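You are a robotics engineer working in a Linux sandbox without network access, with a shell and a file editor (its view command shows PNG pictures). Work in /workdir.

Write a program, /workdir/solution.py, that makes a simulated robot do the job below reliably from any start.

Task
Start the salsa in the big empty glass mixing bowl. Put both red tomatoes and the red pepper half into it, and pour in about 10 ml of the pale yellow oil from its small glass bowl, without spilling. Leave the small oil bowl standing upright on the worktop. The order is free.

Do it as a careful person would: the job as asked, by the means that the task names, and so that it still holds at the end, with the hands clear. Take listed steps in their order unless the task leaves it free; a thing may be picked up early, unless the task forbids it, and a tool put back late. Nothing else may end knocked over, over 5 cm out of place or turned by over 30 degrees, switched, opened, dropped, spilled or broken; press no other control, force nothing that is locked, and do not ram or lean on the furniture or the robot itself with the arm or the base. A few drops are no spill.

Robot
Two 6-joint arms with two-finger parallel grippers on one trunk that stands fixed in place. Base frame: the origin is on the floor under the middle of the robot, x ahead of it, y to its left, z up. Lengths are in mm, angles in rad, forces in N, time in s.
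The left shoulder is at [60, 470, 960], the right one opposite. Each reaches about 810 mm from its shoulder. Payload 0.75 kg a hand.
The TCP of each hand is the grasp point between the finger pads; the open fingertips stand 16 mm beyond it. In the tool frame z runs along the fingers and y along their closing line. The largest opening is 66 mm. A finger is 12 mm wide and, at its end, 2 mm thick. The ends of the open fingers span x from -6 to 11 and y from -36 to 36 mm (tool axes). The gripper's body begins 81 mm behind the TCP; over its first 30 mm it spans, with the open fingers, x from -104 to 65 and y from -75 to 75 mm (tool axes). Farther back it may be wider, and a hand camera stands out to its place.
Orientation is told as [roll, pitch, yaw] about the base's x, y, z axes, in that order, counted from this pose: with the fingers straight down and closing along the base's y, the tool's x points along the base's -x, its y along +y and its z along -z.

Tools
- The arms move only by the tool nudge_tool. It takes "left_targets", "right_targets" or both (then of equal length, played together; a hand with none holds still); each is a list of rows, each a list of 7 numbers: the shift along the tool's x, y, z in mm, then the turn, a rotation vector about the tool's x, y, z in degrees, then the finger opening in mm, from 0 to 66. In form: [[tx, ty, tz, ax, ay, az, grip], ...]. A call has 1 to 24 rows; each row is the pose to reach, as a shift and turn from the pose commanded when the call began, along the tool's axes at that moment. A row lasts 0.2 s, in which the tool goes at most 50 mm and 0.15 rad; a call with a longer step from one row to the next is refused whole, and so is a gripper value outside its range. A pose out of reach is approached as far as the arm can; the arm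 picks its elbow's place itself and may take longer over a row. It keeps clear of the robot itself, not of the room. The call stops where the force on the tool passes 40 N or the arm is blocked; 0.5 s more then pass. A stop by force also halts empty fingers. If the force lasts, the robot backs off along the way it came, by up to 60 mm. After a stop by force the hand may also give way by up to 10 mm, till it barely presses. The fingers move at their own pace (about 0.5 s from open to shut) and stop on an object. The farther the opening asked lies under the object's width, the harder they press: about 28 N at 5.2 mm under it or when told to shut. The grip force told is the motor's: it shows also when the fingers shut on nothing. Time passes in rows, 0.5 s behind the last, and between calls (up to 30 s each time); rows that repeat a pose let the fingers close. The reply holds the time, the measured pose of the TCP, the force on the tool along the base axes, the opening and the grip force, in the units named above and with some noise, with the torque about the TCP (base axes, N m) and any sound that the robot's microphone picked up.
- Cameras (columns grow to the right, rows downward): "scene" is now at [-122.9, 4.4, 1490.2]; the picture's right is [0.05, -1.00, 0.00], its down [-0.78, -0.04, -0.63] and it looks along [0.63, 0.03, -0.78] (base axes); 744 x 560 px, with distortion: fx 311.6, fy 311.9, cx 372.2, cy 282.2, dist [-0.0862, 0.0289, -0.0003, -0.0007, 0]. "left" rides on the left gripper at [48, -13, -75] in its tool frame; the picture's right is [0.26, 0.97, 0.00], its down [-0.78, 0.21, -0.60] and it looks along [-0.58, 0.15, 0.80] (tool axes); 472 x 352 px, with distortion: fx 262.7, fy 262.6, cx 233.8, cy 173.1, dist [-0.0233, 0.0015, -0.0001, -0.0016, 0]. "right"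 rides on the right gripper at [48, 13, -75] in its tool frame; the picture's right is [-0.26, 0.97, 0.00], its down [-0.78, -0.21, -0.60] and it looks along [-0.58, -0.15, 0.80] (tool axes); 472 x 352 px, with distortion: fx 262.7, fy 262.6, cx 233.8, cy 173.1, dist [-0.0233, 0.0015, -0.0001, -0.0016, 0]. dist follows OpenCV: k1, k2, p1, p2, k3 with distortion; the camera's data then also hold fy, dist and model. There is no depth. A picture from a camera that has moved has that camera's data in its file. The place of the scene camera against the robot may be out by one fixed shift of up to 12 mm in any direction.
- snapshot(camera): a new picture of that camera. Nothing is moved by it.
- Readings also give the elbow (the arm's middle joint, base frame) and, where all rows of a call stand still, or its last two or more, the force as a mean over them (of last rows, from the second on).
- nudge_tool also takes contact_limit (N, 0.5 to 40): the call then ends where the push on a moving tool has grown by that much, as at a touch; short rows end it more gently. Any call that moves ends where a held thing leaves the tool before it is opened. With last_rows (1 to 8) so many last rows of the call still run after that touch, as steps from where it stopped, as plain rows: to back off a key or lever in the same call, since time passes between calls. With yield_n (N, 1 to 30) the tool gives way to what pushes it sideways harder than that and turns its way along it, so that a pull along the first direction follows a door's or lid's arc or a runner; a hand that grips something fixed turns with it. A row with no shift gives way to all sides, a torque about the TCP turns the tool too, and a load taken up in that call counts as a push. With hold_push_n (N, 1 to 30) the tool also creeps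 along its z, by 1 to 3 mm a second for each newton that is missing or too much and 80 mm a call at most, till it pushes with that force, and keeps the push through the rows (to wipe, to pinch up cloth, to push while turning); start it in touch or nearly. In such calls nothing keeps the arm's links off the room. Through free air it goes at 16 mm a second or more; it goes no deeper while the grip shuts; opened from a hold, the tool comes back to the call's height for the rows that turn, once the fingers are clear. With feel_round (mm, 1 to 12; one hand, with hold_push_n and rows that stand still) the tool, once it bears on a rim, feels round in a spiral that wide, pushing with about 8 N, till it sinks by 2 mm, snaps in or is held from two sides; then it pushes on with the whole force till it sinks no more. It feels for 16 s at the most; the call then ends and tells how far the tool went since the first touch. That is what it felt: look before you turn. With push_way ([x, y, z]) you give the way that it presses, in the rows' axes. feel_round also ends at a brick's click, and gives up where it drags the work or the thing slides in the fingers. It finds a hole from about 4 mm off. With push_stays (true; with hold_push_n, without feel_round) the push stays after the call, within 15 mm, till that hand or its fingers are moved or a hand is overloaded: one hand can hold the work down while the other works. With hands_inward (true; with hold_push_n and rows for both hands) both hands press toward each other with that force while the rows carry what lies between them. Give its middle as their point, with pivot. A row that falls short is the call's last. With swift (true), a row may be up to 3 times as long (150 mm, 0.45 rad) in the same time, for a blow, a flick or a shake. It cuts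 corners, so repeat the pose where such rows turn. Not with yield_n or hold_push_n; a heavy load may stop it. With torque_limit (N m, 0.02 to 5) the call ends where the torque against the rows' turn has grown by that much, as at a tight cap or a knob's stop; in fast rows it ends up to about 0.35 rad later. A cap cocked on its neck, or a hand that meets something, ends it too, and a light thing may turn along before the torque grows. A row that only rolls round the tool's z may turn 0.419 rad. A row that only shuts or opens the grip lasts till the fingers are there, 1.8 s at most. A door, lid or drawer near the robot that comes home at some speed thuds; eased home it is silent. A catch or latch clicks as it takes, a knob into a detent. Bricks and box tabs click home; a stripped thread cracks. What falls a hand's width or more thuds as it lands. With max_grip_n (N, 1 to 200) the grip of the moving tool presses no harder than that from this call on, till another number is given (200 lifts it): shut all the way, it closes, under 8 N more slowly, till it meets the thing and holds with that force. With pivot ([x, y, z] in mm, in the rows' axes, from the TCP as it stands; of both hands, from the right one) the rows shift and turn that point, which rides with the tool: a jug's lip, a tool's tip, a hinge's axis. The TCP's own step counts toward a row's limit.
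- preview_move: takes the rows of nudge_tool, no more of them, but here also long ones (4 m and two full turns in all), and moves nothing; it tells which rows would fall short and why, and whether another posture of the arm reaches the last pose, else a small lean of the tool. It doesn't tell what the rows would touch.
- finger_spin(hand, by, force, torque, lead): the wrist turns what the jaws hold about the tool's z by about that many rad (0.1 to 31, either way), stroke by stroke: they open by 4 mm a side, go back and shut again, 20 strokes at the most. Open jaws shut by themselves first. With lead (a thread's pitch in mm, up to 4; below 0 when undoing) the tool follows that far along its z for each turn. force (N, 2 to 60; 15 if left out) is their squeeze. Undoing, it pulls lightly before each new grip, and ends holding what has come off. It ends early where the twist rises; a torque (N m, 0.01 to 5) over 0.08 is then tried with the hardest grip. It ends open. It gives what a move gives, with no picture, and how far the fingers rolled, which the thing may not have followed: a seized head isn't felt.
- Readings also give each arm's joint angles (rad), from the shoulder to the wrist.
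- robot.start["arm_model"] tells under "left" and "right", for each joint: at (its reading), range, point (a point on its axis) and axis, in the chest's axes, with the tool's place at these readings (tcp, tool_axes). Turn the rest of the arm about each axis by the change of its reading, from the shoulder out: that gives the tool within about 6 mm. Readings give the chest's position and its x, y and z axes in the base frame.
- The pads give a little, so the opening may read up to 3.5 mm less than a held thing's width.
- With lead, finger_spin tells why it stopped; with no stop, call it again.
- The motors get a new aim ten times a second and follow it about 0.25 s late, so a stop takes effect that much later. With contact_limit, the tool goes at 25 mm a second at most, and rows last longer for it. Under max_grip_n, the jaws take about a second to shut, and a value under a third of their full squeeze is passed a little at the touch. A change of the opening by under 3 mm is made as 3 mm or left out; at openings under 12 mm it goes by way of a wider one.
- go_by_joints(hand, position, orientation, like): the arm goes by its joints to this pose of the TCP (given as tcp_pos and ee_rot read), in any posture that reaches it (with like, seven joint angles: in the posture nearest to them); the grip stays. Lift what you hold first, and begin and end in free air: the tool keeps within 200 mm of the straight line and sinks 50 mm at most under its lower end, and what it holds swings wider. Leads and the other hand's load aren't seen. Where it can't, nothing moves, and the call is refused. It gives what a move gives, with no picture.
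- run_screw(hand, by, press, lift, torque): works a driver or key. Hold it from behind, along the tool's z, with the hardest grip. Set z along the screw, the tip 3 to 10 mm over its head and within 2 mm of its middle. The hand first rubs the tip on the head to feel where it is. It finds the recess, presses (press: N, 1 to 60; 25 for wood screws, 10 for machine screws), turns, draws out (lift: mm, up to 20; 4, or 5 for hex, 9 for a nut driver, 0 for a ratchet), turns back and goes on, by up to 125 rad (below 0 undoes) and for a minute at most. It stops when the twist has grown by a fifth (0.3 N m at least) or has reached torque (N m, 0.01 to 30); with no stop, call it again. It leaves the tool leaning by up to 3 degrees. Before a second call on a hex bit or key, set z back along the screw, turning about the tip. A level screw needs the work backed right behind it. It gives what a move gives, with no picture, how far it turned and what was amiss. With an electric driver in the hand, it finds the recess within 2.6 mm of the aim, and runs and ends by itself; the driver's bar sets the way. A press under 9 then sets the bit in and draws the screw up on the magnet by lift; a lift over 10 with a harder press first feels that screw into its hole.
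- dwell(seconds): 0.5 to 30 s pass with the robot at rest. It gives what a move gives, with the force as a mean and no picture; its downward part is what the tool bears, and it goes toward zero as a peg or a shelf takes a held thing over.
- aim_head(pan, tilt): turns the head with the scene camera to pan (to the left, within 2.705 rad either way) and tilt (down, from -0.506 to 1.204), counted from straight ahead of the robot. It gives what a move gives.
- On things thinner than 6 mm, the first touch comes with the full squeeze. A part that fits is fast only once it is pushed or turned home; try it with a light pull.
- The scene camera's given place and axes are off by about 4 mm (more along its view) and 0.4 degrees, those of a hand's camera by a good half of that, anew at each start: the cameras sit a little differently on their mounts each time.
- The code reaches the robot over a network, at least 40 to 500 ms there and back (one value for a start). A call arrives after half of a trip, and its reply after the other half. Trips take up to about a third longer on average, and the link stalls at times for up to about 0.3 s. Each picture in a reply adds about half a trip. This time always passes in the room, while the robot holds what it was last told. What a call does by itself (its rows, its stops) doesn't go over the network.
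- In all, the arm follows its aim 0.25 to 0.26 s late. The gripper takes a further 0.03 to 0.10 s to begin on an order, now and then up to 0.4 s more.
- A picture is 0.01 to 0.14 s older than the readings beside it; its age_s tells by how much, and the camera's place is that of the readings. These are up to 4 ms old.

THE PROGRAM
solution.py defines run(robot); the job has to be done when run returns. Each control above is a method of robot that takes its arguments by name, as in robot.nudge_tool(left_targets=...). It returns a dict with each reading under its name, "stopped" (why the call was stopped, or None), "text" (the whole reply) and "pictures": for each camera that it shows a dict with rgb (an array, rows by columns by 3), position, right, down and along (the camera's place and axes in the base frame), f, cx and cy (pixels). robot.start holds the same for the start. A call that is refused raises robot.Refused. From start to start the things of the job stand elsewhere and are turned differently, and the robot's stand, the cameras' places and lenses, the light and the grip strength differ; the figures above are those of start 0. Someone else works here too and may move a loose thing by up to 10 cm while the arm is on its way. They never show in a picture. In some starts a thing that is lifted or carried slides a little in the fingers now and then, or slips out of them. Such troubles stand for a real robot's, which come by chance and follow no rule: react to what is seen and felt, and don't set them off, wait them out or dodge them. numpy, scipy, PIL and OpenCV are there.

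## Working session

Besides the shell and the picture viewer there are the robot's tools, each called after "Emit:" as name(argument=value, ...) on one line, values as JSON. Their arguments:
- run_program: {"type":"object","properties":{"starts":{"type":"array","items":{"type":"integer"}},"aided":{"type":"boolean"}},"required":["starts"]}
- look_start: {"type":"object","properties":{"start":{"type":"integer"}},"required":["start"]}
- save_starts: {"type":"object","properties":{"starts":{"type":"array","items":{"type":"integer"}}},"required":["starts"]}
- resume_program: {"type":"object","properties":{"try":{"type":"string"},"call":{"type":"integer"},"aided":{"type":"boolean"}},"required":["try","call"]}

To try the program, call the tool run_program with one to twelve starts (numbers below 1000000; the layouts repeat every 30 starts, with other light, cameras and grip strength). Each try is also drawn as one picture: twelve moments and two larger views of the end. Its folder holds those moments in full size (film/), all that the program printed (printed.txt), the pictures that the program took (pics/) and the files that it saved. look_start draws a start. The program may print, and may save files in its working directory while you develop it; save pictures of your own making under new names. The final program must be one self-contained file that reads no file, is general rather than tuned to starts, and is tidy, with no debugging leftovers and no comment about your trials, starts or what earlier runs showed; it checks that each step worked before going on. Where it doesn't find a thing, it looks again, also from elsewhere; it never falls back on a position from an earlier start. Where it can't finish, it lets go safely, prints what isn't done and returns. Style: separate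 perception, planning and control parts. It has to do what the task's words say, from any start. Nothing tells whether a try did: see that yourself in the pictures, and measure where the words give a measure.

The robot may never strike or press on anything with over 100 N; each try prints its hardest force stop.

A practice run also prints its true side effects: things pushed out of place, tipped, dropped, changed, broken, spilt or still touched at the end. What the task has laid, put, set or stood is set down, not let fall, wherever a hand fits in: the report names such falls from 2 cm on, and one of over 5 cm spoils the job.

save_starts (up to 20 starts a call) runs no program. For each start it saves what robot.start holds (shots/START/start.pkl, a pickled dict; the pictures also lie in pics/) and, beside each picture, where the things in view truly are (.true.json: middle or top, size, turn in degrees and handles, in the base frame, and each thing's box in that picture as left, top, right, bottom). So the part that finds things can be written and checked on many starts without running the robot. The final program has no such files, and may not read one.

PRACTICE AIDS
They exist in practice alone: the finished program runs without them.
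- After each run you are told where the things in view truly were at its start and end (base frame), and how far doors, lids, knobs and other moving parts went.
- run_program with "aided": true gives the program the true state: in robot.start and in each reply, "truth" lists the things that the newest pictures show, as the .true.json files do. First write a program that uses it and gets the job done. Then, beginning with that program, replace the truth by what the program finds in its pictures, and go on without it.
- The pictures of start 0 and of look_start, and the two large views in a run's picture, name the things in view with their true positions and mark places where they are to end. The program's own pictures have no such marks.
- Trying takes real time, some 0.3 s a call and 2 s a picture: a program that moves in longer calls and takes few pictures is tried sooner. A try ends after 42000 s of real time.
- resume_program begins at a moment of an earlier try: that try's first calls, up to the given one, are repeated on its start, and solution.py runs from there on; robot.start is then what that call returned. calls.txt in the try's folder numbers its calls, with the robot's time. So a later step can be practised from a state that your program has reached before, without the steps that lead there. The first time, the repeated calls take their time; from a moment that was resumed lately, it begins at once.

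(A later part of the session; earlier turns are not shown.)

```bash
cd /workdir && cat src/d_plan.py
```

```text
# ---------------------------------------------------------------- planning: shapes and obstacles

BOWL_FLOOR = TOP + 6
SAFE = TOP + BIG_HEIGHT + 20     # things travel above this height
PAD = np.array([3.3, 0.0, 0.0])  # the middle between the finger pads, on the tool


def along(corners, spacing):
    """Points on the lines from corner to corner."""
    corners = np.array(corners, float)
    return np.vstack([np.linspace(a, b, int(norm(b - a) / spacing) + 2) for a, b in zip(corners, corners[1:])])


def rings(levels, count=16):
    return np.vstack([radius * heading(np.arange(count) * 2 * np.pi / count) + height * UP for radius, height in levels])


@lru_cache(None)
def hand_shape(opening, mirror):
    """Points on the hand's outline, in the tool's frame."""
    finger = [(16, -1, 9, 36), (0, -7, 11, 41), (-20, -14, 17, 49), (-40, -21, 25, 59), (-55, -27, 29, 62), (-72, -23, 21, 60)]
    parts = [along([(level[edge], side * (level[3] - (OPEN - opening) / 2), level[0]) for level in finger], 10)
             for edge in (1, 2) for side in (-1, 1)]
    boxes = [(-23, 23, -76, 76, (-79, -99)), (-30, 30, -30, 30, (-79,)), (38, 62, 2, 22, (-72, -92)),
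             (-112, -60, -23, 23, (-96, -136)), (-42, 25, -25, 25, (-99, -135)), (-28, 28, -28, 28, (-165, -200))]
    for x0, x1, y0, y1, levels in boxes:
        parts += [along([(x0, y0, z), (x1, y0, z), (x1, y1, z), (x0, y1, z), (x0, y0, z)], 16) for z in levels]
    return np.unique(np.vstack(parts), axis=0) * [1, mirror, 1]


def vegetable_shape(thing):
    """Points on a vegetable as it lies."""
    if thing.kind == "tomato":
        return thing.centre + 24.5 * rings([(np.cos(a), 0.92 * np.sin(a)) for a in np.linspace(-1.5, 1.5, 7)], 10)
    outline = thing.outline[::max(1, len(thing.outline) // 16)] - thing.centre
    return thing.centre + np.vstack([outline * share - UP * depth for share, depth in ((1, 0), (0.9, 13), (0.6, 24), (0.25, 28))])


SMALL_BOWL_SHAPE = rings([(25, 0), (33, 12), (38, 26), (41, 29), (41, 38)])


class Room:
    """What a hand has to keep clear of: the mixing bowl's wall, and lumps given as (middle, radius, top)."""

    WALL = np.array([(0, 3), (48, 3), (60, 11), (73, 26), (83, 41), (90, 56), (95, 72), (97, 80), (100, 84), (100, 96)])
    GAPS = cv2.distanceTransform(cv2.polylines(np.ones((300, 300), np.uint8), [WALL.astype(np.int32)], False, 0),
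                                 cv2.DIST_L2, 5) - 3

    def __init__(self, bowl, lumps=()):
        self.bowl = bowl
        self.lumps = np.array([(*centre[:2], radius, top) for centre, radius, top in lumps]).reshape(-1, 4)

    def without(self, point):
        return Room(self.bowl, [(lump, lump[2], lump[3]) for lump in self.lumps if norm(lump[:2] - point[:2]) > 25])

    def clearance(self, points):
        """The least gap between these points and any obstacle; below 0 where they meet one."""
        points = points[points[:, 2] < SAFE]
        if len(points) == 0:
            return 20.0
        radius = np.hypot(points[:, 0] - self.bowl[0], points[:, 1] - self.bowl[1])
        gap = self.GAPS[np.clip(points[:, 2] - TOP + 0.5, 0, 299).astype(int), np.minimum(radius + 0.5, 299).astype(int)].min()
        if len(self.lumps):
            aside = norm(points[:, None, :2] - self.lumps[:, :2]) - self.lumps[:, 2]
            gap = min(gap, np.maximum(aside, points[:, None, 2] - self.lumps[:, 3]).min())
        return float(gap)

    def resting_heights(self, contents, places, shapes, margin):
        """How low each shape's origin can come over each place, over the bowl and the balls that lie in it."""
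        grid = plane_grid(self.bowl - 250, self.bowl + 250, 2, 0)[..., :2]
        profile = TOP + np.where(self.GAPS < margin, np.arange(300)[:, None], 0).max(0)
        floor = profile[np.minimum(norm(grid - self.bowl[:2]) + 0.5, 299).astype(int)]
        for ball in contents:
            rise = (TOMATO_RADIUS + margin / 2) ** 2 - norm(grid - ball[:2]) ** 2
            floor = np.maximum(floor, (ball[2] + np.sqrt(np.abs(rise))) * (rise > 0))
        heights = []
        for place in places:
            cells = np.clip((place[:, None, :2] + shapes[..., :2] - grid[0, 0]) / 2 + 0.5, 0, 249).astype(int)
            heights.append((floor[cells[..., 0], cells[..., 1]] - shapes[..., 2]).max(1))
        return np.array(heights)

    def cost(self, way, shape, wanted=10.0):
        """What it costs to move the shape along the way: nothing with the wanted gap, everything with none."""
        gap = self.clearance(way[-1].outer(shape))
        if gap > 0:
            for pose in subdivide(way, 15, 0.15):
                gap = min(gap, self.clearance(pose.outer(shape)))
        return np.inf if gap <= 0 else (max(0.0, wanted - gap) / 4) ** 2


def subdivide(way, step, swing):
    poses = [way[0]]
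    for a, b in zip(way, way[1:]):
        distance, angle = a.gap(b)
        count = int(max(distance / step, angle / swing)) + 1
        poses += [a.toward(b, (k + 1) / count) for k in range(count)]
    return poses


# ---------------------------------------------------------------- planning: ways of one hand

def cheapest(costs, complete, tries=20000):
    """The best plan, or None. complete(index, spare) gives a candidate's extra cost and plan, or None."""
    best, best_cost = None, np.inf
    for flat in np.argsort(costs, axis=None)[:tries]:
        index = np.unravel_index(flat, costs.shape)
        if costs[index] >= best_cost - 0.1:
            break
        result = complete(*index, best_cost - costs[index])
        if result:
            best_cost, best = costs[index] + result[0], result[1]
    return best


class Grasp:
    """How to take a thing: the way in, the way out, the opening, and the thing's shape on the tool."""

    def __init__(self, way_in, way_out, opening, shape):
        self.way_in, self.way_out, self.opening, self.shape = way_in, way_out, opening, shape
        self.pose = way_in[-1]

    def shifted(self, shift):
        return Grasp(*([pose.shifted(shift) for pose in way] for way in (self.way_in, self.way_out)), self.opening, self.shape)


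class Planner:
    """Searches for poses and ways that one arm can reach and that keep clear of the room."""

    LEANS = (0.15, 0.3, 0.42, 0.54, 0.66, 0.78, 0.9, 1.0)

    def __init__(self, calibration, mirror):
        self.calibration, self.chain, self.mirror = calibration, calibration.chain, mirror
        turns = [(0.0, 0.0)] + [(side, lean) for lean in self.LEANS for side in np.arange(-6, 6) * np.pi / 6]
        self.axes = np.array([tool_axes(side, lean, side - twist) for side, lean in turns for twist in np.arange(-7, 8) * 0.39])

    def azimuth(self, point):
        return bearing(point - self.calibration.shoulder())

    def axes_at(self, point):
        return turn(UP * self.azimuth(point)) @ self.axes

    def strain(self, places, axes):
        """How awkward tool poses are: leaning, twisted or near the end of the arm's reach. Infinite beyond it."""
        arm = places + axes @ self.chain.wrist - self.calibration.shoulder()
        spare = self.calibration.reach() - norm(arm)
        side = np.cross(UP, unit(arm * [1, 1, 0]))
        lean = np.arccos(np.clip(-axes[..., 2, 2], -1, 1))
        twist = np.arctan2(np.sum(axes[..., 0] * side, -1), np.sum(axes[..., 1] * side, -1))
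        cost = (lean / 0.6) ** 2 + (np.sum(axes[..., 2] * side, -1) / 0.6) ** 2 + (twist / 1.8) ** 2
        return np.where(spare > 6, cost + (np.maximum(25 - spare, 0) / 20) ** 2, np.inf)

    def within_reach(self, pose, spare=10):
        """The pose, drawn level toward the shoulder as far as the arm's length demands."""
        arm = pose.outer(self.chain.wrist) - self.calibration.shoulder()
        allowed = np.sqrt(max((self.calibration.reach() - spare) ** 2 - arm[2] ** 2, 0))
        return pose.shifted(-unit(at_height(arm, 0)) * max(0.0, norm(arm[:2]) - allowed))

    def raised(self, pose, shape):
        return self.within_reach(pose.shifted(UP * max(0.0, SAFE - pose.outer(shape)[:, 2].min())))

    def can_follow(self, way):
        q = None
        for pose in subdivide(way, 60, 0.4):
            q = self.calibration.joints(pose, q)
            if q is None or not self.chain.allows(q, 0.07) or q[4] < 0.25:
                return False
        return True

    def crossing(self, q, goal, shape):
        """Poses from these readings to the goal's posture, on a way by the joints that stays high."""
        end = self.calibration.joints(goal)
        if end is None:
            raise Trouble("a pose is out of reach")
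        shares = np.linspace(0, 1, int(np.abs(end - q).max() / 0.15) + 3)
        for arch in np.arange(0, 0.5, 0.05):
            way = [self.calibration.tool(q + t * (end - q) - np.eye(6)[1] * arch * np.sin(np.pi * t)) for t in shares]
            lowest = [pose.outer(shape)[:, 2].min() for pose in way]
            if min(lowest) > min(lowest[0], lowest[-1], SAFE) - 3:
                break
        return way[1:-1] + [goal]

    def viewpoint(self, room, target, slant=(0, 0)):
        """A high pose from which the camera sees the target between the open fingers, from above or at a slant."""
        camera, hand, axes = self.calibration.camera_on_tool(), hand_shape(OPEN, self.mirror), self.axes_at(target)
        sights = axes @ camera.R @ unit(np.array([0, -0.33, 1]))
        drop = ((camera.p - hand) @ axes[:, 2].T).max(0)
        distances = np.maximum(205, (SAFE + drop - target[2]) / np.maximum(-sights[:, 2], 0.1))
        places = target - sights * distances[:, None] - axes @ camera.p
        costs = self.strain(places, axes) + 12 * norm(sights - [*slant, -1]) ** 2

        def complete(i, spare):
            line = target - sights[i] * np.arange(30, 150, 8)[:, None]
            extra = 0 if room is None else np.clip(25 - Room(room.bowl).clearance(line), 0, 25) / 10
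            pose = Pose(places[i], axes[i])
            return (extra, pose) if extra < spare and self.can_follow([pose]) else None

        return cheapest(costs, complete)

    def complete_grasp(self, room, pose, opening, back, body, spare):
        """The extra cost and the Grasp that end at this pose, or None. The body is the thing's shape as it lies."""
        hand = hand_shape(opening, self.mirror)
        if pose.outer(hand)[:, 2].min() < TOP + 3 or room.clearance(pose.outer(hand)) <= 0:
            return None
        near = pose.shifted(-back * pose.R[:, 2])
        way_in = [self.raised(near, hand), near, pose]
        cost = room.cost(way_in, hand)
        if cost >= spare:
            return None
        # What stands under the mixing bowl's rim is first drawn out from under it.
        overhang = max(0.0, BIG_RIM + 12 - norm((body - room.bowl)[:, :2]).min())
        free = pose.shifted(12 * UP + overhang * unit(at_height(body.mean(0) - room.bowl, 0)))
        shape = pose.inner(body)
        loaded = np.vstack([hand, shape])
        way_out = [pose, free, self.raised(free, loaded)]
        cost += room.cost(way_out[1:], loaded, 6)
        if cost >= spare or not self.can_follow(way_in + way_out[1:]):
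            return None
        return cost, Grasp(way_in, way_out, opening, shape)

    def grasp_vegetable(self, room, thing):
        if thing.kind == "tomato":
            axes = self.axes_at(thing.centre)
            middles, costs = thing.centre + 6 * UP, (axes[:, 2, 1] / 0.35) ** 2
        else:
            options = [(middle, tool_axes(angle + flip - np.pi / 2, lean), cost)
                       for middle, angle, cost in spans(thing) for flip in (0, np.pi) for lean in np.arange(-0.9, 0.91, 0.15)]
            if not options:
                return None
            middles, axes, costs = map(np.array, zip(*options))
        places, body = middles - axes @ PAD, vegetable_shape(thing)
        return cheapest(costs + self.strain(places, axes),
                        lambda i, spare: self.complete_grasp(room, Pose(places[i], axes[i]), OPEN, 52, body, spare))

    def release(self, room, contents, shape, opening):
        """How far the held shape has to fall, and the way that takes it down into the mixing bowl; or None."""
        hand, axes = hand_shape(opening, self.mirror), self.axes_at(room.bowl)
        axes = axes[self.strain(room.bowl + 50 * UP - 45 * heading(self.azimuth(room.bowl)), axes) < 6]
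        spots = np.vstack([rings([(radius, 0)], max(1, radius // 3)) for radius in (0, 16, 26, 34, 42, 50)])
        places = room.bowl + spots[:, None] - axes @ shape.mean(0)
        for points, margin, first in ((shape, 3, True), (hand[hand[:, 2] > -140], 6, False)):
            heights = room.resting_heights(contents, places, points @ axes.transpose(0, 2, 1), margin)
            places[..., 2] = heights if first else np.maximum(places[..., 2], heights)
        falls = places[..., 2] + (shape @ axes[:, 2].T).min(0) - BOWL_FLOOR
        costs = (falls / 8) ** 2 + 0.4 * self.strain(places, axes) + (norm(spots)[:, None] / 60) ** 2
        loaded = np.vstack([hand, shape])

        def complete(k, i, spare):
            pose = Pose(places[k, i], axes[i])
            way = [self.raised(pose, loaded), self.within_reach(pose.shifted(35 * UP)), pose]
            cost = room.cost(way[:2] + [way[1].toward(pose, 0.8)], loaded, 6)
            return (cost, (falls[k, i], way)) if cost < spare and self.can_follow(way) else None

        return cheapest(np.where(falls < 44, costs, np.inf), complete, 1500)

    def pinch(self, room, foot, tilt):
        """A Grasp of the small bowl by its wall, from which it can be poured into the mixing bowl."""
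        options = []
        for side in self.azimuth(foot) + np.arange(24) * np.pi / 12:
            outward = heading(side)
            fingers, closing = -np.cos(0.3) * UP - np.sin(0.3) * outward, np.cos(0.3) * outward - np.sin(0.3) * UP
            square = np.column_stack([np.cross(self.mirror * closing, fingers), self.mirror * closing, fingers])
            pad = foot + SMALL_HEIGHT * UP + 40.3 * outward + 8 * fingers
            for slant in (0, 0.25, -0.25, 0.5, -0.5, 0.75, -0.75):
                axes = turn(closing * slant) @ square
                options.append((pad - axes @ (PAD + [0, 0, 8]), axes, (slant / 0.25) ** 2))
        places, axes, costs = map(np.array, zip(*options))

        def complete(i, spare):
            result = self.complete_grasp(room, Pose(places[i], axes[i]), 22, 40, foot + SMALL_BOWL_SHAPE, spare)
            if result:
                grasp = result[1]
                if self.pour(room, grasp.way_out[-1], grasp.pose.inverse() @ Pose(foot, np.eye(3)), tilt):
                    return result
            return None

        return cheapest(costs + self.strain(places, axes), complete)

    def put_back(self, room, grasp):
        """The Grasp, run backward, that sets its thing down on the nearest free spot; or None."""
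        for shift in rings([(0, 0)], 1).tolist() + rings([(25, 0), (50, 0), (75, 0)], 12).tolist():
            pose = grasp.pose.shifted(shift)
            body = pose.outer(grasp.shape)
            result = room.clearance(body) > 0 and self.complete_grasp(room, pose, grasp.opening, 45, body, np.inf)
            if result:
                return result[1]
        return None

    def pour(self, room, start, held, tilt):
        """A Pour for the small bowl that sits on the tool as held, carried upright from the start pose."""
        loaded = np.vstack([hand_shape(4, self.mirror), held.outer(SMALL_BOWL_SHAPE)])
        pinched, outward = bearing(held.inner(PAD)), turn(UP * self.azimuth(room.bowl))
        sides = [(side, ((abs(side) - 1.9) / 0.5) ** 2 + 1.5 * (side < 0)) for side in (1.55, 1.9, 2.3, 2.7, -1.55, -1.9, -2.3)]
        spots = np.vstack([rings([(radius, height)], max(1, radius // 5)) for radius in (0, 25, 42)
                           for height in (108, 122, 138)]) @ outward.T
        pours, costs = [], []
        for side, cost in sides:
            spout = held @ Pose(np.zeros(3), turn(UP * (pinched + self.mirror * side)))
            for swing in np.arange(-12, 13) * 0.2:
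                pours.append(Pour(spout, bearing(start.R @ spout.R[:, 0]) + swing, room.bowl))
                costs.append(cost + (swing / 2) ** 2)
        strain = 0
        for angle in (0.3, tilt + 0.12):
            poses = [pour.pose(angle) for pour in pours]
            strain += 0.5 * self.strain(spots[:, None] + [pose.p for pose in poses], np.array([pose.R for pose in poses]))
        costs = strain + costs + ((norm(spots[:, :2]) / 35) ** 2 + ((spots[:, 2] - 108) / 20) ** 2)[:, None]

        def complete(k, i, spare):
            pour = Pour(pours[i].spout, pours[i].direction, room.bowl + spots[k])
            if room.clearance(pour.pose(tilt).outer(loaded)) <= 0:
                return None
            pour.way_in = [self.raised(pour.pose(0), loaded), self.within_reach(pour.pose(0.15).shifted(20 * UP)), pour.pose(0.3)]
            way = pour.way_in + pour.tilting(0.3, tilt + 0.12)
            cost = room.cost(way, loaded, 12)
            return (cost, pour) if cost < spare and self.can_follow([start] + way) else None

        return cheapest(costs, complete, 3000)


class Pour:
    """Tool poses that tilt the small bowl about its lip. The spout is the bowl's pose on the tool, x toward the lip."""

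    def __init__(self, spout, direction, lip):
        self.spout, self.direction, self.lip, self.way_in = spout, direction, lip, []

    def pose(self, tilt):
        axes = turn(UP * self.direction) @ turn([0, tilt, 0])
        return Pose(self.lip - axes @ [SMALL_RIM, 0, SMALL_HEIGHT], axes) @ self.spout.inverse()

    def tilting(self, start, end):
        return [self.pose(tilt) for tilt in np.linspace(start, end, int(abs(end - start) / 0.12) + 2)[1:]]


def pouring_tilt(volume):
    """The tilt at which the small bowl keeps just this much oil."""
    return np.radians(np.interp(volume, [2, 6.5, 10, 14.6, 20.5, 28, 38, 50], [65, 55, 50, 45, 40, 35, 30, 25]))


def spans(thing):
    """Where the fingers can close across an outline: the middle, the closing line's bearing, and a cost."""
    outline = along(np.vstack([thing.outline, thing.outline[:1]]), 1.0) - thing.centre
    for angle in np.arange(0, np.pi, 0.13):
        closing, aside = heading(angle), heading(angle + np.pi / 2)
        depth, offset = outline @ closing, outline @ aside
        for shift in np.arange(-12, 13, 3):
            strips = [depth[np.abs(offset - shift - nudge) < 8] for nudge in (-3, 0, 3)]
            if min(map(len, strips)) == 0:
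                continue
            ends = np.array([(strip.min(), strip.max()) for strip in strips])
            width, slopes = ends[1, 1] - ends[1, 0], (ends[2] - ends[0]) / 6
            if 30 < width < OPEN - 4:
                cost = (max(width - 52, 0) / 4) ** 2 + np.sum((slopes / 0.25) ** 2) + (shift / 9) ** 2
                yield thing.centre + closing * ends[1].mean() + aside * shift - 3 * UP, angle, cost
```

```bash
cd /workdir && cat src/e_arm.py src/f_job.py src/x_dbg.py
```

```text
# ---------------------------------------------------------------- control: one arm

class Arm:
    """Moves one hand to true poses, leading each soft joint by what its friction and sag take."""

    SAG = np.array([0.0, -0.008, -0.004, 0.0, 0.0, 0.0])
    FRICTION = np.array([0.003, 0.013, 0.009, 0.004, 0.006, 0.003])

    def __init__(self, robot, side):
        start = robot.start
        self.robot, self.side, self.mirror = robot, side, 1 if side == "right" else -1
        chest = Pose(start["chest position"], Rotation.from_matrix(np.array(start["chest axes"]).T).as_matrix())
        self.chain = Chain(start["arm_model"][side], chest)
        self.read(start)
        self.aim = self.reading
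        picture = (start["pictures"] if side in start["pictures"] else robot.snapshot(camera=side)["pictures"])[side]
        self.calibration = Calibration(self.chain, self.reading.inverse() @ View(picture).pose)
        self.planner = Planner(self.calibration, self.mirror)
        self.home, self.way_back = Pose([300, -470 * self.mirror, 1160], FINGERS_DOWN), []
        self.sag, self.friction, self.way = self.SAG.copy(), self.FRICTION.copy(), np.zeros(6)
        self.grip, self.fingertips_seen = self.width, 0

    def read(self, reply):
        self.reading = Pose(reply[self.side + "_tcp_pos"],
                            Rotation.from_euler("xyz", reply[self.side + "_ee_rot"]).as_matrix() @ FINGERS_DOWN)
        q = np.array(reply[self.side + "_joint angles"], float)[self.chain.used]
        finer = self.chain.inverse(self.reading, q)
        self.q = finer if finer is not None and np.abs(finer - q).max() < 0.01 else q
        self.width = reply[self.side + "_width"]

    @property
    def pose(self):
        return self.calibration.tool(self.q)

    def play(self, aims, **options):
        """Sends the aims as rows."""
        for first in range(0, len(aims), 24):
            part = aims[first:first + 24]
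            rows = [[*map(float, self.aim.inner(aim.p)), *map(float, np.degrees(turn_of(self.aim.R.T @ aim.R))),
                     float(self.grip)] for aim in part]
            reply = self.robot.nudge_tool(**{self.side + "_targets": rows}, **options)
            self.read(reply)
            self.aim = self.reading if reply["stopped"] else part[-1]
            if reply["stopped"]:
                raise Trouble(f"the {self.side} arm was stopped: {reply['stopped']}")

    def track(self, poses, step, swing):
        """Joint readings along straight lines through the poses, easing in and out."""
        poses = [self.pose] + list(poses)
        spans = [max(d / step, a / swing, 1e-6) for d, a in (u.gap(v) for u, v in zip(poses, poses[1:]))]
        marks = np.r_[0, np.cumsum(spans)]
        count = int(np.ceil(marks[-1])) + (2 if marks[-1] > 0.5 else 0)
        speeds = np.minimum(1, np.minimum(np.arange(1, count + 1), np.arange(count, 0, -1)) / 3)
        q, track = self.q, []
        for mark in np.cumsum(speeds) / speeds.sum() * marks[-1]:
            k = min(int(np.searchsorted(marks, mark)), len(spans)) - 1
            pose = poses[k].toward(poses[k + 1], (mark - marks[k]) / spans[k])
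            q = self.calibration.joints(self.planner.within_reach(pose, 2), q)
            if q is None or not self.chain.allows(q):
                raise Trouble(f"the {self.side} arm cannot reach along its way")
            track.append(q)
        return track

    def follow(self, poses, step, swing):
        last, aims, moved = self.q, [], np.zeros(6, bool)
        for q in self.track(poses, step, swing):
            goes = np.abs(q - last) > 0.0012
            moved |= goes
            self.way, last = np.where(goes, np.sign(q - last), self.way), np.where(goes, q, last)
            aims += subdivide([aims[-1] if aims else self.aim, self.leading(q)], 45, 0.14)[1:]
        self.play(aims + aims[-1:])
        miss = np.clip(q - self.q, -0.02, 0.02) * moved
        self.sag = np.clip(self.sag + 0.6 * miss, self.SAG - 0.03, self.SAG + 0.03)
        self.friction = np.clip(self.friction + 0.3 * miss * self.way, 0.3 * self.FRICTION, 2.5 * self.FRICTION)
        if np.abs(q - self.q).max() > 0.035:
            # More than friction explains: the robot has cut the command short, so take it from the readings.
            self.aim = self.leading(self.q)

    def leading(self, q):
        return self.chain.forward(q + self.sag + self.way * self.friction)[0]

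    def go(self, *poses, within=None, step=30.0, swing=0.09):
        """Moves through the poses and, with a tolerance, corrects until the last is met."""
        self.follow(poses, step, swing)
        for _ in range(4 if within else 0):
            distance, angle = self.pose.gap(poses[-1])
            if distance < within and angle < within / 150:
                break
            self.follow(poses[-1:], step, swing)

    def descend(self, *poses, **options):
        """Goes in among the things, and remembers the way out."""
        self.way_back = [*poses[-2::-1], self.pose, *self.way_back]
        self.go(*poses, **options)

    def withdraw(self):
        """Goes back up the way that it came."""
        way, self.way_back = [pose for pose in self.way_back if pose.p[2] > self.pose.p[2] + 3], []
        if way:
            self.go(*way, step=14)

    def travel(self, goal, load=(), **options):
        """Moves from one high pose to another, over everything."""
        shape = np.vstack([hand_shape(OPEN, self.mirror), np.reshape(load, (-1, 3))])
        self.go(*self.planner.crossing(self.q, goal, shape), **options)

    def park(self):
        self.withdraw()
        self.grip = OPEN
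        if self.pose.gap(self.home)[0] > 40:
            self.travel(self.home, step=40, swing=0.12)

    def set_grip(self, width, force=None):
        self.grip = width
        self.play([self.aim] * 3, **({"max_grip_n": force} if force else {}))

    def look(self, worktop, avoid=()):
        """A new picture of this hand's camera, with its true pose."""
        view = View(self.robot.snapshot(camera=self.side)["pictures"][self.side])
        read = view.pose @ self.calibration.mount.inverse()
        q = self.chain.inverse(read, self.q)
        if q is not None and np.abs(q - self.q).max() < 0.03:
            self.q = q
        if self.width > OPEN - 1 and self.fingertips_seen < 6:
            for tip, pixel in fingertips(view, self.calibration.camera_on_tool(), self.mirror):
                self.calibration.learn_fingertip(view, tip, pixel)
                self.fingertips_seen += 1
        view.pose = self.calibration.camera(self.q)
        cov = worktop.locate(view, self.calibration.count < 2, avoid)
        view.located = cov is not None
        if view.located:
            self.calibration.learn(self.q, view.pose, cov)
            view.pose = self.calibration.camera(self.q)
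        return view


# ---------------------------------------------------------------- control: the job

OIL_WANTED = 10.0
GENTLE_GRIP, FULL_GRIP = 4.0, 200.0
SLANTS = [(0, 0), (0, 0), (0.25, 0), (-0.2, 0.15), (0, -0.25), (0, 0.25)]


def planned(plan, what):
    if plan is None:
        raise Trouble(f"no way was found to {what}")
    return plan


class Job:
    def __init__(self, robot):
        self.robot = robot
        self.arms = [Arm(robot, "right"), Arm(robot, "left")]
        self.park()
        self.survey = Survey(robot)
        for arm in self.arms:
            arm.look(self.survey.worktop)
        self.oil_at_first, self.oil_poured, self.oil_standing, self.gauge_error = None, 0.0, True, 0.0
        self.put_in = 0

    # ------------------------------------------------------------ looking

    def park(self):
        for arm in self.arms:
            arm.park()

    def room(self, without=None):
        lumps = [(thing.centre, 25, TOP + 46) if thing.kind == "tomato" else (thing.centre, 36, TOP + 31)
                 for thing in self.survey.vegetables]
        if self.survey.oil is not None:
            lumps.append((self.survey.oil, 43, TOP + SMALL_HEIGHT))
        room = Room(self.survey.bowl, lumps)
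        return room if without is None else room.without(without)

    def nearer_arm(self, point):
        return min(self.arms, key=lambda arm: norm(point - arm.chain.shoulder))

    def look_at(self, arm, target, slant=(0, 0)):
        """A hand's picture of the target from above, taken into the survey."""
        arm.withdraw()
        arm.grip = OPEN
        room = None if self.survey.bowl is None else self.room()
        arm.travel(planned(arm.planner.viewpoint(room, target, slant), "look at a spot"))
        view = arm.look(self.survey.worktop)
        self.survey.update(view)
        return view

    def search(self, found):
        """Looks from the head, then from each hand all over the worktop, until found() is true."""
        self.park()
        for _ in range(2):
            self.survey.update()
            if found():
                return True
        for arm in self.arms:
            for x, y in ((350, 350), (560, 350), (540, 110), (350, 110)):
                self.look_at(arm, np.array([x, -y * arm.mirror, TOP]))
                if found():
                    self.park()
                    return True
            arm.park()
        return False

    def bowl_has_moved(self, arm, holding):
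        """Looks at the mixing bowl with a thing in the hand; tells whether it stands elsewhere than thought."""
        before = self.survey.bowl
        for _ in range(3):
            view = arm.look(self.survey.worktop, [(arm.pose.p, 30)])
            if self.survey.update(view, holding=holding):
                return norm(self.survey.bowl - before) > 7
        raise Trouble("the mixing bowl is not to be seen")

    def put_down(self, arm, grasp):
        """Sets what the hand holds back on the worktop, and takes the hand away."""
        arm.withdraw()
        grasp = arm.planner.put_back(self.room(without=grasp.pose.outer(grasp.shape).mean(0)), grasp) or grasp
        arm.go(grasp.way_out[2], step=15, swing=0.04)
        arm.look(self.survey.worktop, [(arm.pose.p, 30)])
        arm.descend(grasp.way_out[1], step=12, within=2)
        arm.descend(grasp.pose, step=3, within=1.5)
        arm.set_grip(grasp.opening)
        arm.way_back = grasp.way_in[1::-1]
        arm.withdraw()
        return grasp

    # ------------------------------------------------------------ the oil

    def gauge_oil(self, arm):
        """The small bowl's foot and the volume in it."""
        readings = []
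        for slant in SLANTS:
            view = self.look_at(arm, self.survey.oil, slant)
            result = measure_oil(view, self.survey.oil, arm.calibration.scale())
            if result and view.located:
                foot, volume, share = result
                self.survey.oil = foot + 15 * UP
                readings = [reading for reading in readings if norm(reading[0] - foot) < 4]
                if unit(view.pose.p - foot)[2] > 0.88:
                    readings.append(result)
            if sum(reading[2] > 0.8 for reading in readings) >= 2:
                break
        if not readings:
            self.survey.oil = None
            raise Trouble("the oil could not be measured")
        return readings[-1][0], np.average([reading[1] for reading in readings], weights=[reading[2] ** 8 for reading in readings])

    def pinch_oil_bowl(self, arm, foot, tilt):
        """Takes the small bowl by its wall. Returns the Grasp and the bowl's pose on the tool."""
        grasp = planned(arm.planner.pinch(self.room(without=foot), foot, tilt), "take the oil bowl")
        arm.grip = grasp.opening
        arm.travel(grasp.way_in[0])
        for stage, allowed in ((1, 4), (2, 3)):
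            arm.descend(grasp.way_in[stage], step=(16, 8)[stage - 1], within=(2, 1.2)[stage - 1])
            result = measure_oil(arm.look(self.survey.worktop), foot + 15 * UP, arm.calibration.scale())
            if result is None or norm(result[0] - foot) > allowed:
                raise Trouble("the oil bowl is no longer where it was")
        arm.set_grip(0, FULL_GRIP)
        if not 1 < arm.width < 9:
            arm.set_grip(grasp.opening)
            raise Trouble("the fingers missed the oil bowl's wall")
        held = arm.pose.inverse() @ Pose(foot, np.eye(3))
        return Grasp(grasp.way_in[:2] + [arm.pose], grasp.way_out, grasp.opening, held.outer(SMALL_BOWL_SHAPE)), held

    def tip_oil_bowl(self, arm, grasp, held, tilt):
        """Carries the held bowl over the mixing bowl, tilts it that far, and rights it again."""
        arm.way_back = []
        arm.go(grasp.way_out[1], step=6, swing=0.02)
        arm.go(grasp.way_out[2], step=14, swing=0.04)
        self.bowl_has_moved(arm, "oil")
        for _ in range(4):
            pour = planned(arm.planner.pour(self.room(without=self.survey.oil), arm.pose, held, tilt), "pour")
            arm.go(pour.way_in[0], step=15, swing=0.04)
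            if self.bowl_has_moved(arm, "oil"):
                continue
            arm.descend(*pour.way_in[1:], step=10, swing=0.03, within=2)
            if not self.bowl_has_moved(arm, "oil"):
                break
            arm.withdraw()
        else:
            raise Trouble("the mixing bowl keeps moving")
        try:
            arm.go(*pour.tilting(0.3, tilt - 0.04), step=5, swing=0.015)
            arm.go(pour.pose(tilt), step=2, swing=0.006)
            self.robot.dwell(seconds=8)
        finally:
            arm.go(*pour.tilting(tilt, 0.3), step=5, swing=0.03)
            self.robot.dwell(seconds=2)

    def pour_oil(self):
        """One round of gauging and pouring. Tells whether enough oil is in."""
        if self.survey.oil is None and not self.search(lambda: self.survey.oil is not None):
            raise Trouble("the oil bowl was not found")
        arm = self.nearer_arm(self.survey.oil)
        foot, volume = self.gauge_oil(arm)
        self.oil_standing = True
        if self.oil_at_first is None:
            self.oil_at_first = volume
        self.oil_poured = self.oil_at_first - volume
        if self.oil_poured > OIL_WANTED - 2:
            return True
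        tilt = pouring_tilt(self.oil_at_first - OIL_WANTED) - 0.017
        grasp, held = self.pinch_oil_bowl(arm, foot, tilt)
        self.oil_standing = False
        try:
            self.tip_oil_bowl(arm, grasp, held, tilt)
        finally:
            if arm.width > 1:
                self.survey.oil = (self.put_down(arm, grasp).pose @ held).p + 15 * UP
        return False

    # ------------------------------------------------------------ the vegetables

    def choose_arm(self, thing, contents):
        """The arm that can take the thing and set it lowest into the mixing bowl."""
        room, falls = self.room(without=thing.centre), []
        for arm in self.arms:
            grasp = arm.planner.grasp_vegetable(room, thing)
            release = grasp and arm.planner.release(room, room.bowl + contents, grasp.shape, OPEN)
            falls.append((release[0] if release else np.inf) + norm(thing.centre - arm.chain.shoulder) / 15)
        return self.arms[int(np.argmin(falls))] if min(falls) < np.inf else self.nearer_arm(thing.centre)

    def take_vegetable(self, arm, thing):
        for slant in SLANTS[1:4]:
            view = self.look_at(arm, thing.centre, slant)
            near = [other for other in find_vegetables(view) if norm(other.centre - thing.centre) < 25]
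            if near and view.located:
                break
        else:
            raise Trouble(f"the {thing.kind} is no longer where it was")
        thing = near[0]
        grasp = planned(arm.planner.grasp_vegetable(self.room(without=thing.centre), thing), f"take the {thing.kind}")
        arm.travel(grasp.way_in[0])
        for stage, allowed in ((1, 8), (2, 9)):
            arm.descend(grasp.way_in[stage], step=(16, 8)[stage - 1], within=(2, 1.5)[stage - 1])
            shift = vegetable_shift(arm.look(self.survey.worktop), grasp.pose.outer(grasp.shape))
            if shift is None or norm(shift) > allowed:
                raise Trouble(f"the {thing.kind} is no longer where it was")
            if stage == 1:
                grasp = grasp.shifted(shift)
        arm.set_grip(0, GENTLE_GRIP)
        if not 25 < arm.width < OPEN - 1:
            arm.set_grip(OPEN)
            raise Trouble(f"the fingers missed the {thing.kind}")
        return grasp

    def lay_in_bowl(self, arm, grasp, contents):
        arm.way_back = grasp.way_out[1:]
        arm.withdraw()
        self.bowl_has_moved(arm, "vegetable")
        opening = min(OPEN, round(arm.width) + 14)
        for _ in range(4):
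            room = self.room(without=grasp.pose.p)
            fall, way = planned(arm.planner.release(room, room.bowl + contents, grasp.shape, opening), "reach into the bowl")
            arm.travel(way[0], grasp.shape, step=22, swing=0.07)
            if self.bowl_has_moved(arm, "vegetable"):
                continue
            arm.descend(way[1], step=12, within=2.5)
            if not self.bowl_has_moved(arm, "vegetable"):
                break
            arm.withdraw()
        else:
            raise Trouble("the mixing bowl keeps moving")
        arm.descend(way[2], step=6, within=3)
        arm.set_grip(opening)
        arm.withdraw()

    def add_vegetable(self):
        """One round of looking and moving a vegetable. Tells whether none is left outside the bowl."""
        if not self.search(lambda: self.survey.vegetables or self.put_in >= 3) or not self.survey.vegetables:
            return True
        thing = min(self.survey.vegetables, key=lambda thing: (thing.kind != "tomato", thing.centre[0]))
        area, balls = bowl_contents(self.survey.scene(), self.survey.bowl)
        contents = np.reshape(balls, (-1, 3))
        arm = self.choose_arm(thing, contents)
        grasp = self.take_vegetable(arm, thing)
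        self.survey.vegetables = [other for other in self.survey.vegetables if norm(other.centre - grasp.pose.p) > 35]
        try:
            self.lay_in_bowl(arm, grasp, contents)
        finally:
            if arm.grip == 0 and arm.width > 25:
                self.put_down(arm, grasp)
            self.park()
            self.survey.update()
            self.put_in += bowl_contents(self.survey.scene(), self.survey.bowl)[0] > area + 500
        return False

    # ------------------------------------------------------------ the whole

    def repeat(self, step, rounds):
        """Repeats a step until it reports success; after trouble the hands go back and the next round looks anew."""
        for _ in range(rounds):
            try:
                if step():
                    return
            except (Trouble, self.robot.Refused) as trouble:
                print(f"Trying again: {trouble}.")
                self.recover()

    def recover(self):
        for arm in self.arms:
            for _ in range(3):
                try:
                    arm.park()
                    break
                except (Trouble, self.robot.Refused):
                    arm.way_back = [arm.planner.raised(arm.pose, hand_shape(OPEN, arm.mirror))]
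        self.survey.update()

    def left_to_do(self):
        left = [f"a {thing.kind} lies outside the bowl" for thing in self.survey.vegetables]
        if self.put_in + len(left) < 3:
            left.append(f"only {self.put_in} of the three vegetables were seen to go in")
        if abs(self.oil_poured - OIL_WANTED) > 3:
            left.append(f"{self.oil_poured:.0f} ml of oil were measured to go in instead of {OIL_WANTED:.0f}")
        if not self.oil_standing:
            left.append("the oil bowl was not seen standing on the worktop")
        return left


def run(robot):
    job = Job(robot)
    if not job.search(lambda: job.survey.bowl is not None):
        print("Not done: the mixing bowl was not found.")
        return
    job.repeat(job.pour_oil, 7)
    job.repeat(job.add_vegetable, 10)
    job.recover()
    left = job.left_to_do()
    print("Not done: " + "; ".join(left) + "." if left else f"Done, with {job.oil_poured:.1f} ml of oil.")


import pickle, time, traceback
np.set_printoptions(suppress=True, precision=2, linewidth=200)
LOG=[]
class Rec:
    def __init__(s,r): s.r=r; s.start=r.start; s.Refused=r.Refused; s.n=0; s.t=0; s.truth=r.start.get('truth')
    def __getattr__(s,name):
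        f=getattr(s.r,name)
        def g(**kw):
            rep=f(**kw); s.n+=1; s.t=rep.get('t',s.t)
            if 'truth' in rep: s.truth=rep['truth']
            if rep.get('stopped'): print('  [%d] STOP'%s.n,rep['stopped'])
            if name in('nudge_tool','dwell'):
                s.rep=rep
                for line in rep['text'].split('\n'):
                    if line and not line.startswith(('t:','left_','right_','chest','head','left joints','right joints','truth')): print('  [%d] TEXT'%s.n,line[:200])
            if name=='snapshot': s.pic=rep['pictures'][kw['camera']]
            return rep
        return g
def PR(p): return (p.p,p.R)
def keep(robot,tag,view,**kw):
    LOG.append(dict(tag=tag,n=robot.n,t=robot.t,pic=robot.pic,pose=PR(view.pose),truth=robot.truth,**kw))
def caller():
    return '/'.join(f.name for f in traceback.extract_stack()[:-2] if f.name in vars(Job) and f.name not in('repeat',))
_go,_look,_scene,_grip,_update=Arm.go,Arm.look,Survey.scene,Arm.set_grip,Survey.update
def go(arm,*poses,**kw):
    n=arm.robot.n; _go(arm,*poses,**kw); a=arm.pose; b=poses[-1]; r=arm.robot.rep
    print('[%d %.0fs] go'%(arm.robot.n,arm.robot.t),caller().split('/')[-1],arm.side[0],b.p.round(),'lean %.2f'%np.arccos(-b.R[2,2]),'calls',arm.robot.n-n,'err',(a.p-b.p).round(1),np.degrees(turn_of(a.R@b.R.T)).round(1),'w',arm.width,'F %.0f'%norm(np.array(r[arm.side+'_contact_force'])))
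def look(arm,W,avoid=()):
    e=arm.calibration.camera(arm.q); v=_look(arm,W,avoid)
    print('[%d] look'%arm.robot.n,arm.side[0],v.located,'upd',(v.pose.p-e.p).round(1),np.degrees(turn_of(v.pose.R@e.R.T)).round(1),'scale %.4f+-%.4f'%(arm.calibration.scale(),arm.calibration.cov[12,12]**.5))
    keep(arm.robot,caller(),v,side=arm.side,tool=PR(arm.pose),q=arm.q,width=arm.width,x=arm.calibration.x.copy(),located=v.located)
    return v
def scene(s):
    v=_scene(s); keep(s.robot,'scene '+caller(),v,side='scene'); return v
def grip(arm,w,f=None):
    _grip(arm,w,f); print('[%d] grip'%arm.robot.n,w,f,'->',arm.width,arm.robot.rep[arm.side+'_finger_force'])
def update(s,*a,**k):
    r=_update(s,*a,**k); print('   survey',r,'bowl',None if s.bowl is None else s.bowl[:2],'oil',None if s.oil is None else s.oil[:2].round(),[(t.kind[:3],*map(int,t.centre[:2].round())) for t in s.vegetables]); return r
Arm.go,Arm.look,Survey.scene,Arm.set_grip,Survey.update=go,look,scene,grip,update
def spy(name,show=lambda r:r,owner=None):
    f=getattr(owner,name) if owner else globals()[name]
    def g(*a,**k):
        r=f(*a,**k); print('  ',name,None if r is None else show(r)); return r
    if owner: setattr(owner,name,g)
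    else: globals()[name]=g
spy('measure_oil',lambda r:'%s %.2f ml share %.2f'%(r[0][:2],r[1],r[2])); spy('vegetable_shift'); spy('bowl_contents',lambda r:(r[0],[b[:2] for b in r[1]])); spy('pouring_tilt',np.degrees)
spy('release',lambda r:'fall %.0f'%r[0],Planner)
_run=run
def run(robot):
    robot=Rec(robot)
    try: _run(robot)
    finally: pickle.dump((robot.start,LOG),open('log.pkl','wb'))
```

View /workdir/start0/pics/000_scene.png

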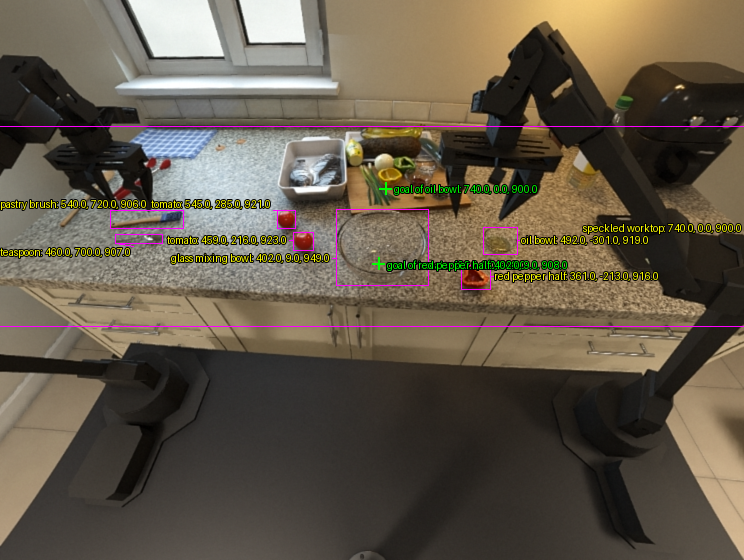

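```bash
cd /workdir && ls; ls runs; cat t17.py; cat t21.py; cat ld.py; cat fake.py; nproc
```

```text
__pycache__
build.sh
ex1.py
ex2.py
ex3.py
ex4.py
ex5.py
ex6.py
ex7.py
exq.py
fake.py
hull.npy
lay.py
ld.py
lib0.py
mk.py
mkspill.sh
mont.py
pics
pm.py
runs
shots
show.py
solution.py
src
start0
t1.py
t10.py
t11.py
t12.py
t13.py
t14.py
t15.py
t16.py
t17.py
t18.py
t19.py
t2.py
t20.py
t21.py
t22.py
t23.py
t24.py
t25.py
t26.py
t3.py
t4.py
t5.py
t6.py
t7.py
t8.py
t9.py
v
vis.py
003_start4
004_start1
004_start4
005_start12
006_start0
007_start0
008_start0
009_start8
010_start0
011_start0
012_start0
013_start0
014_start0
015_start8
016_start0
016_start3
016_start8
017_start8
018_start8
019_start8
020_start8
021_start8
022_start8
023_start8
from ld import *
import json
def things(s): return json.load(open(f'shots/{s}/pics/000_scene.true.json'))['things']
def rim_score(view,low,high,radius,z,step=2.):
    P=plane_grid(np.array(low)-radius,np.array(high)+radius,step,z)
    g=view.sample(view.grey,P,cv2.INTER_CUBIC); ok=cv2.erode(view.shows(P).astype(np.uint8),np.ones((3,3)))
    gx,gy=np.gradient(blur(g,.5)); e=blur(gx*gx+gy*gy,1); e=e+np.median(e[ok>0])*2
    a,b=blur(gx*gx-gy*gy,1)/e*ok,blur(2*gx*gy,1)/e*ok
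    n=int(radius/step)+5; x,y=np.mgrid[-n:n+1,-n:n+1]*step; r=np.hypot(x,y)+1e-9; w=np.exp(-.5*((r-radius)/2.5)**2); w/=w.sum()
    S=cv2.filter2D(a,-1,w*(x*x-y*y)/r**2,borderType=0)+cv2.filter2D(b,-1,w*2*x*y/r**2,borderType=0)
    return P,S
if __name__=='__main__':
  out=[]
  for s in range(30):
    st=pickle.load(open(f'shots/{s}/start.pkl','rb')); v=View(st['pictures']['scene']); T=things(s)
    big=[t for t in T if t['name']=='glass mixing bowl'][0]['centre']
    best=[]
    for R in (94,96,98,100,102,104,106):
        P,S=rim_score(v,(250,-350),(750,350),R,998); k=np.unravel_index(S.argmax(),S.shape); c=P[k]
        S2=S[norm(P-c)>25].max(); best.append((S[k],R,S2,c))
    m=max(best,key=lambda b:b[0]); print(s,np.array([b[0] for b in best]),m[1],'2nd %.2f'%m[2],(m[3]-big)[:2])
from t17 import *
import time
def desc(p,P): 
    q=P.calibration.joints(p); return 'lean %.2f'%(np.arccos(-p.R[2,2]))
for s in map(int,sys.argv[1:]):
    st=pickle.load(open(f'shots/{s}/start.pkl','rb')); v=View(st['pictures']['scene']); PL={}
    for h,m in (('right',1),('left',-1)):
        t=Pose(st[h+'_tcp_pos'],Rotation.from_euler('xyz',st[h+'_ee_rot']).as_matrix()@FINGERS_DOWN)
        PL[h]=Planner(Calibration(Chain(st['arm_model'][h],Pose([0,0,960],np.eye(3))),t.inverse()@View(st['pictures'][h]).pose),m)
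    big=find_mixing_bowl([v]); F=find_vegetables(v); oil=at_height(spot_oil(v,big),TOP)
    lumps=[(oil,42,938)]+[(f.centre,25 if f.kind=='tomato' else 36,946 if f.kind=='tomato' else 931) for f in F]
    room=Room(big,lumps); line='%2d dL %.0f dR %.0f'%(s,norm((big-[60,470,0])[:2]),norm((big-[60,-470,0])[:2])); contents=[]
    t0=time.time()
    for f in sorted(F,key=lambda f:f.kind,reverse=True):
        room=room.without(f.centre); res={}
        for h in (('left','right') if f.kind=='tomato' else ('right',)):
            P=PL[h]
            g=P.grasp_vegetable(room,f); r=g and P.release(room,contents,g.shape,62 if f.kind=='tomato' else 66)
            res[h]=(g,r)
            line+=' | %s %s '%(f.kind[:3],h[0])+('-' if not g else 'none' if not r else 'fall %2.0f %s'%(r[0],desc(r[1][-1],P)[5:]))
        g,r=min([x for x in res.values() if x[1]],key=lambda x:x[1][0],default=(None,None))
        if r:
            c=r[1][-1].outer(g.shape).mean(0)
            if not contents: contents=[at_height(big,928)]
            elif len(contents)==1:
                d=unit(at_height(c-big,0)); contents=[at_height(big+d*30,928),at_height(big-d*17,928)]
    print(line,'%.1fs'%(time.time()-t0))
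import pickle,sys,os,glob
for f in sorted(glob.glob('/workdir/src/[a-d]_*.py')): exec(open(f).read())
np.set_printoptions(suppress=True,linewidth=200,precision=2)
def load(run):
    start,log=pickle.load(open(run+'/log.pkl','rb'))
    return start,log
def view_of(e):
    v=View(e['pic']); 
    if e['pose']: v.pose=Pose(*e['pose'])
    return v
def bgr(v): return np.uint8(v.rgb[:,:,::-1]).copy()
def tile(ims,cols,out='v/m.png'):
    H=max(i.shape[0] for i in ims); W=max(i.shape[1] for i in ims)
    ims=[i if i.ndim==3 else cv2.cvtColor(i,cv2.COLOR_GRAY2BGR) for i in ims]
    ims=[cv2.copyMakeBorder(i,0,H-i.shape[0],0,W-i.shape[1],0) for i in ims]
    while len(ims)%cols: ims.append(np.zeros_like(ims[0]))
    cv2.imwrite(out,np.vstack([np.hstack(ims[i:i+cols]) for i in range(0,len(ims),cols)]))
def label(im,s): cv2.putText(im,str(s),(4,16),0,.5,(0,255,0),1); return im
"""Kinematic stand-in for the robot: checks a program's reach offline."""
from ld import *
import json
class Fake:
    class Refused(Exception): pass
    def __init__(s,n):
        s.start=pickle.load(open(f'shots/{n}/start.pkl','rb')); s.start['truth']=json.load(open(f'shots/{n}/pics/000_scene.true.json'))['things']
        s.ch={h:Chain(s.start['arm_model'][h],Pose([0,0,960],np.eye(3))) for h in('left','right')}
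        s.q={h:s.ch[h].zero.copy() for h in s.ch}; s.w={h:66. for h in s.ch}
        s.mount={h:s.ch[h].tool.inverse()@View(s.start['pictures'][h]).pose for h in s.ch}
    def rep(s):
        r={'stopped':None,'t':0,'text':''}
        for h,c in s.ch.items():
            T=c.forward(s.q[h])[0]; r[h+'_tcp_pos']=T.p; r[h+'_ee_rot']=Rotation.from_matrix(T.R@FINGERS_DOWN).as_euler('xyz'); r[h+'_joint angles']=np.insert(s.q[h],2,0); r[h+'_width']=s.w[h]; r[h+'_finger_force']=0
        return r
    def nudge_tool(s,**kw):
        for h,c in s.ch.items():
            T=c.forward(s.q[h])[0]
            for row in kw.get(h+'_targets',[]):
                s.q[h]=c.inverse(T@Pose(row[:3],turn(np.radians(row[3:6]))),s.q[h]); s.w[h]=row[6]
        return s.rep()
    def dwell(s,**k): return s.rep()
    aim_head=dwell
    def snapshot(s,camera):
        p=dict(s.start['pictures'][camera])
        if camera!='scene':
            T=s.ch[camera].forward(s.q[camera])[0]@s.mount[camera]; p.update(position=T.p,right=T.R[:,0],down=T.R[:,1],along=T.R[:,2])
        return {'pictures':{camera:p},'stopped':None}
2
```

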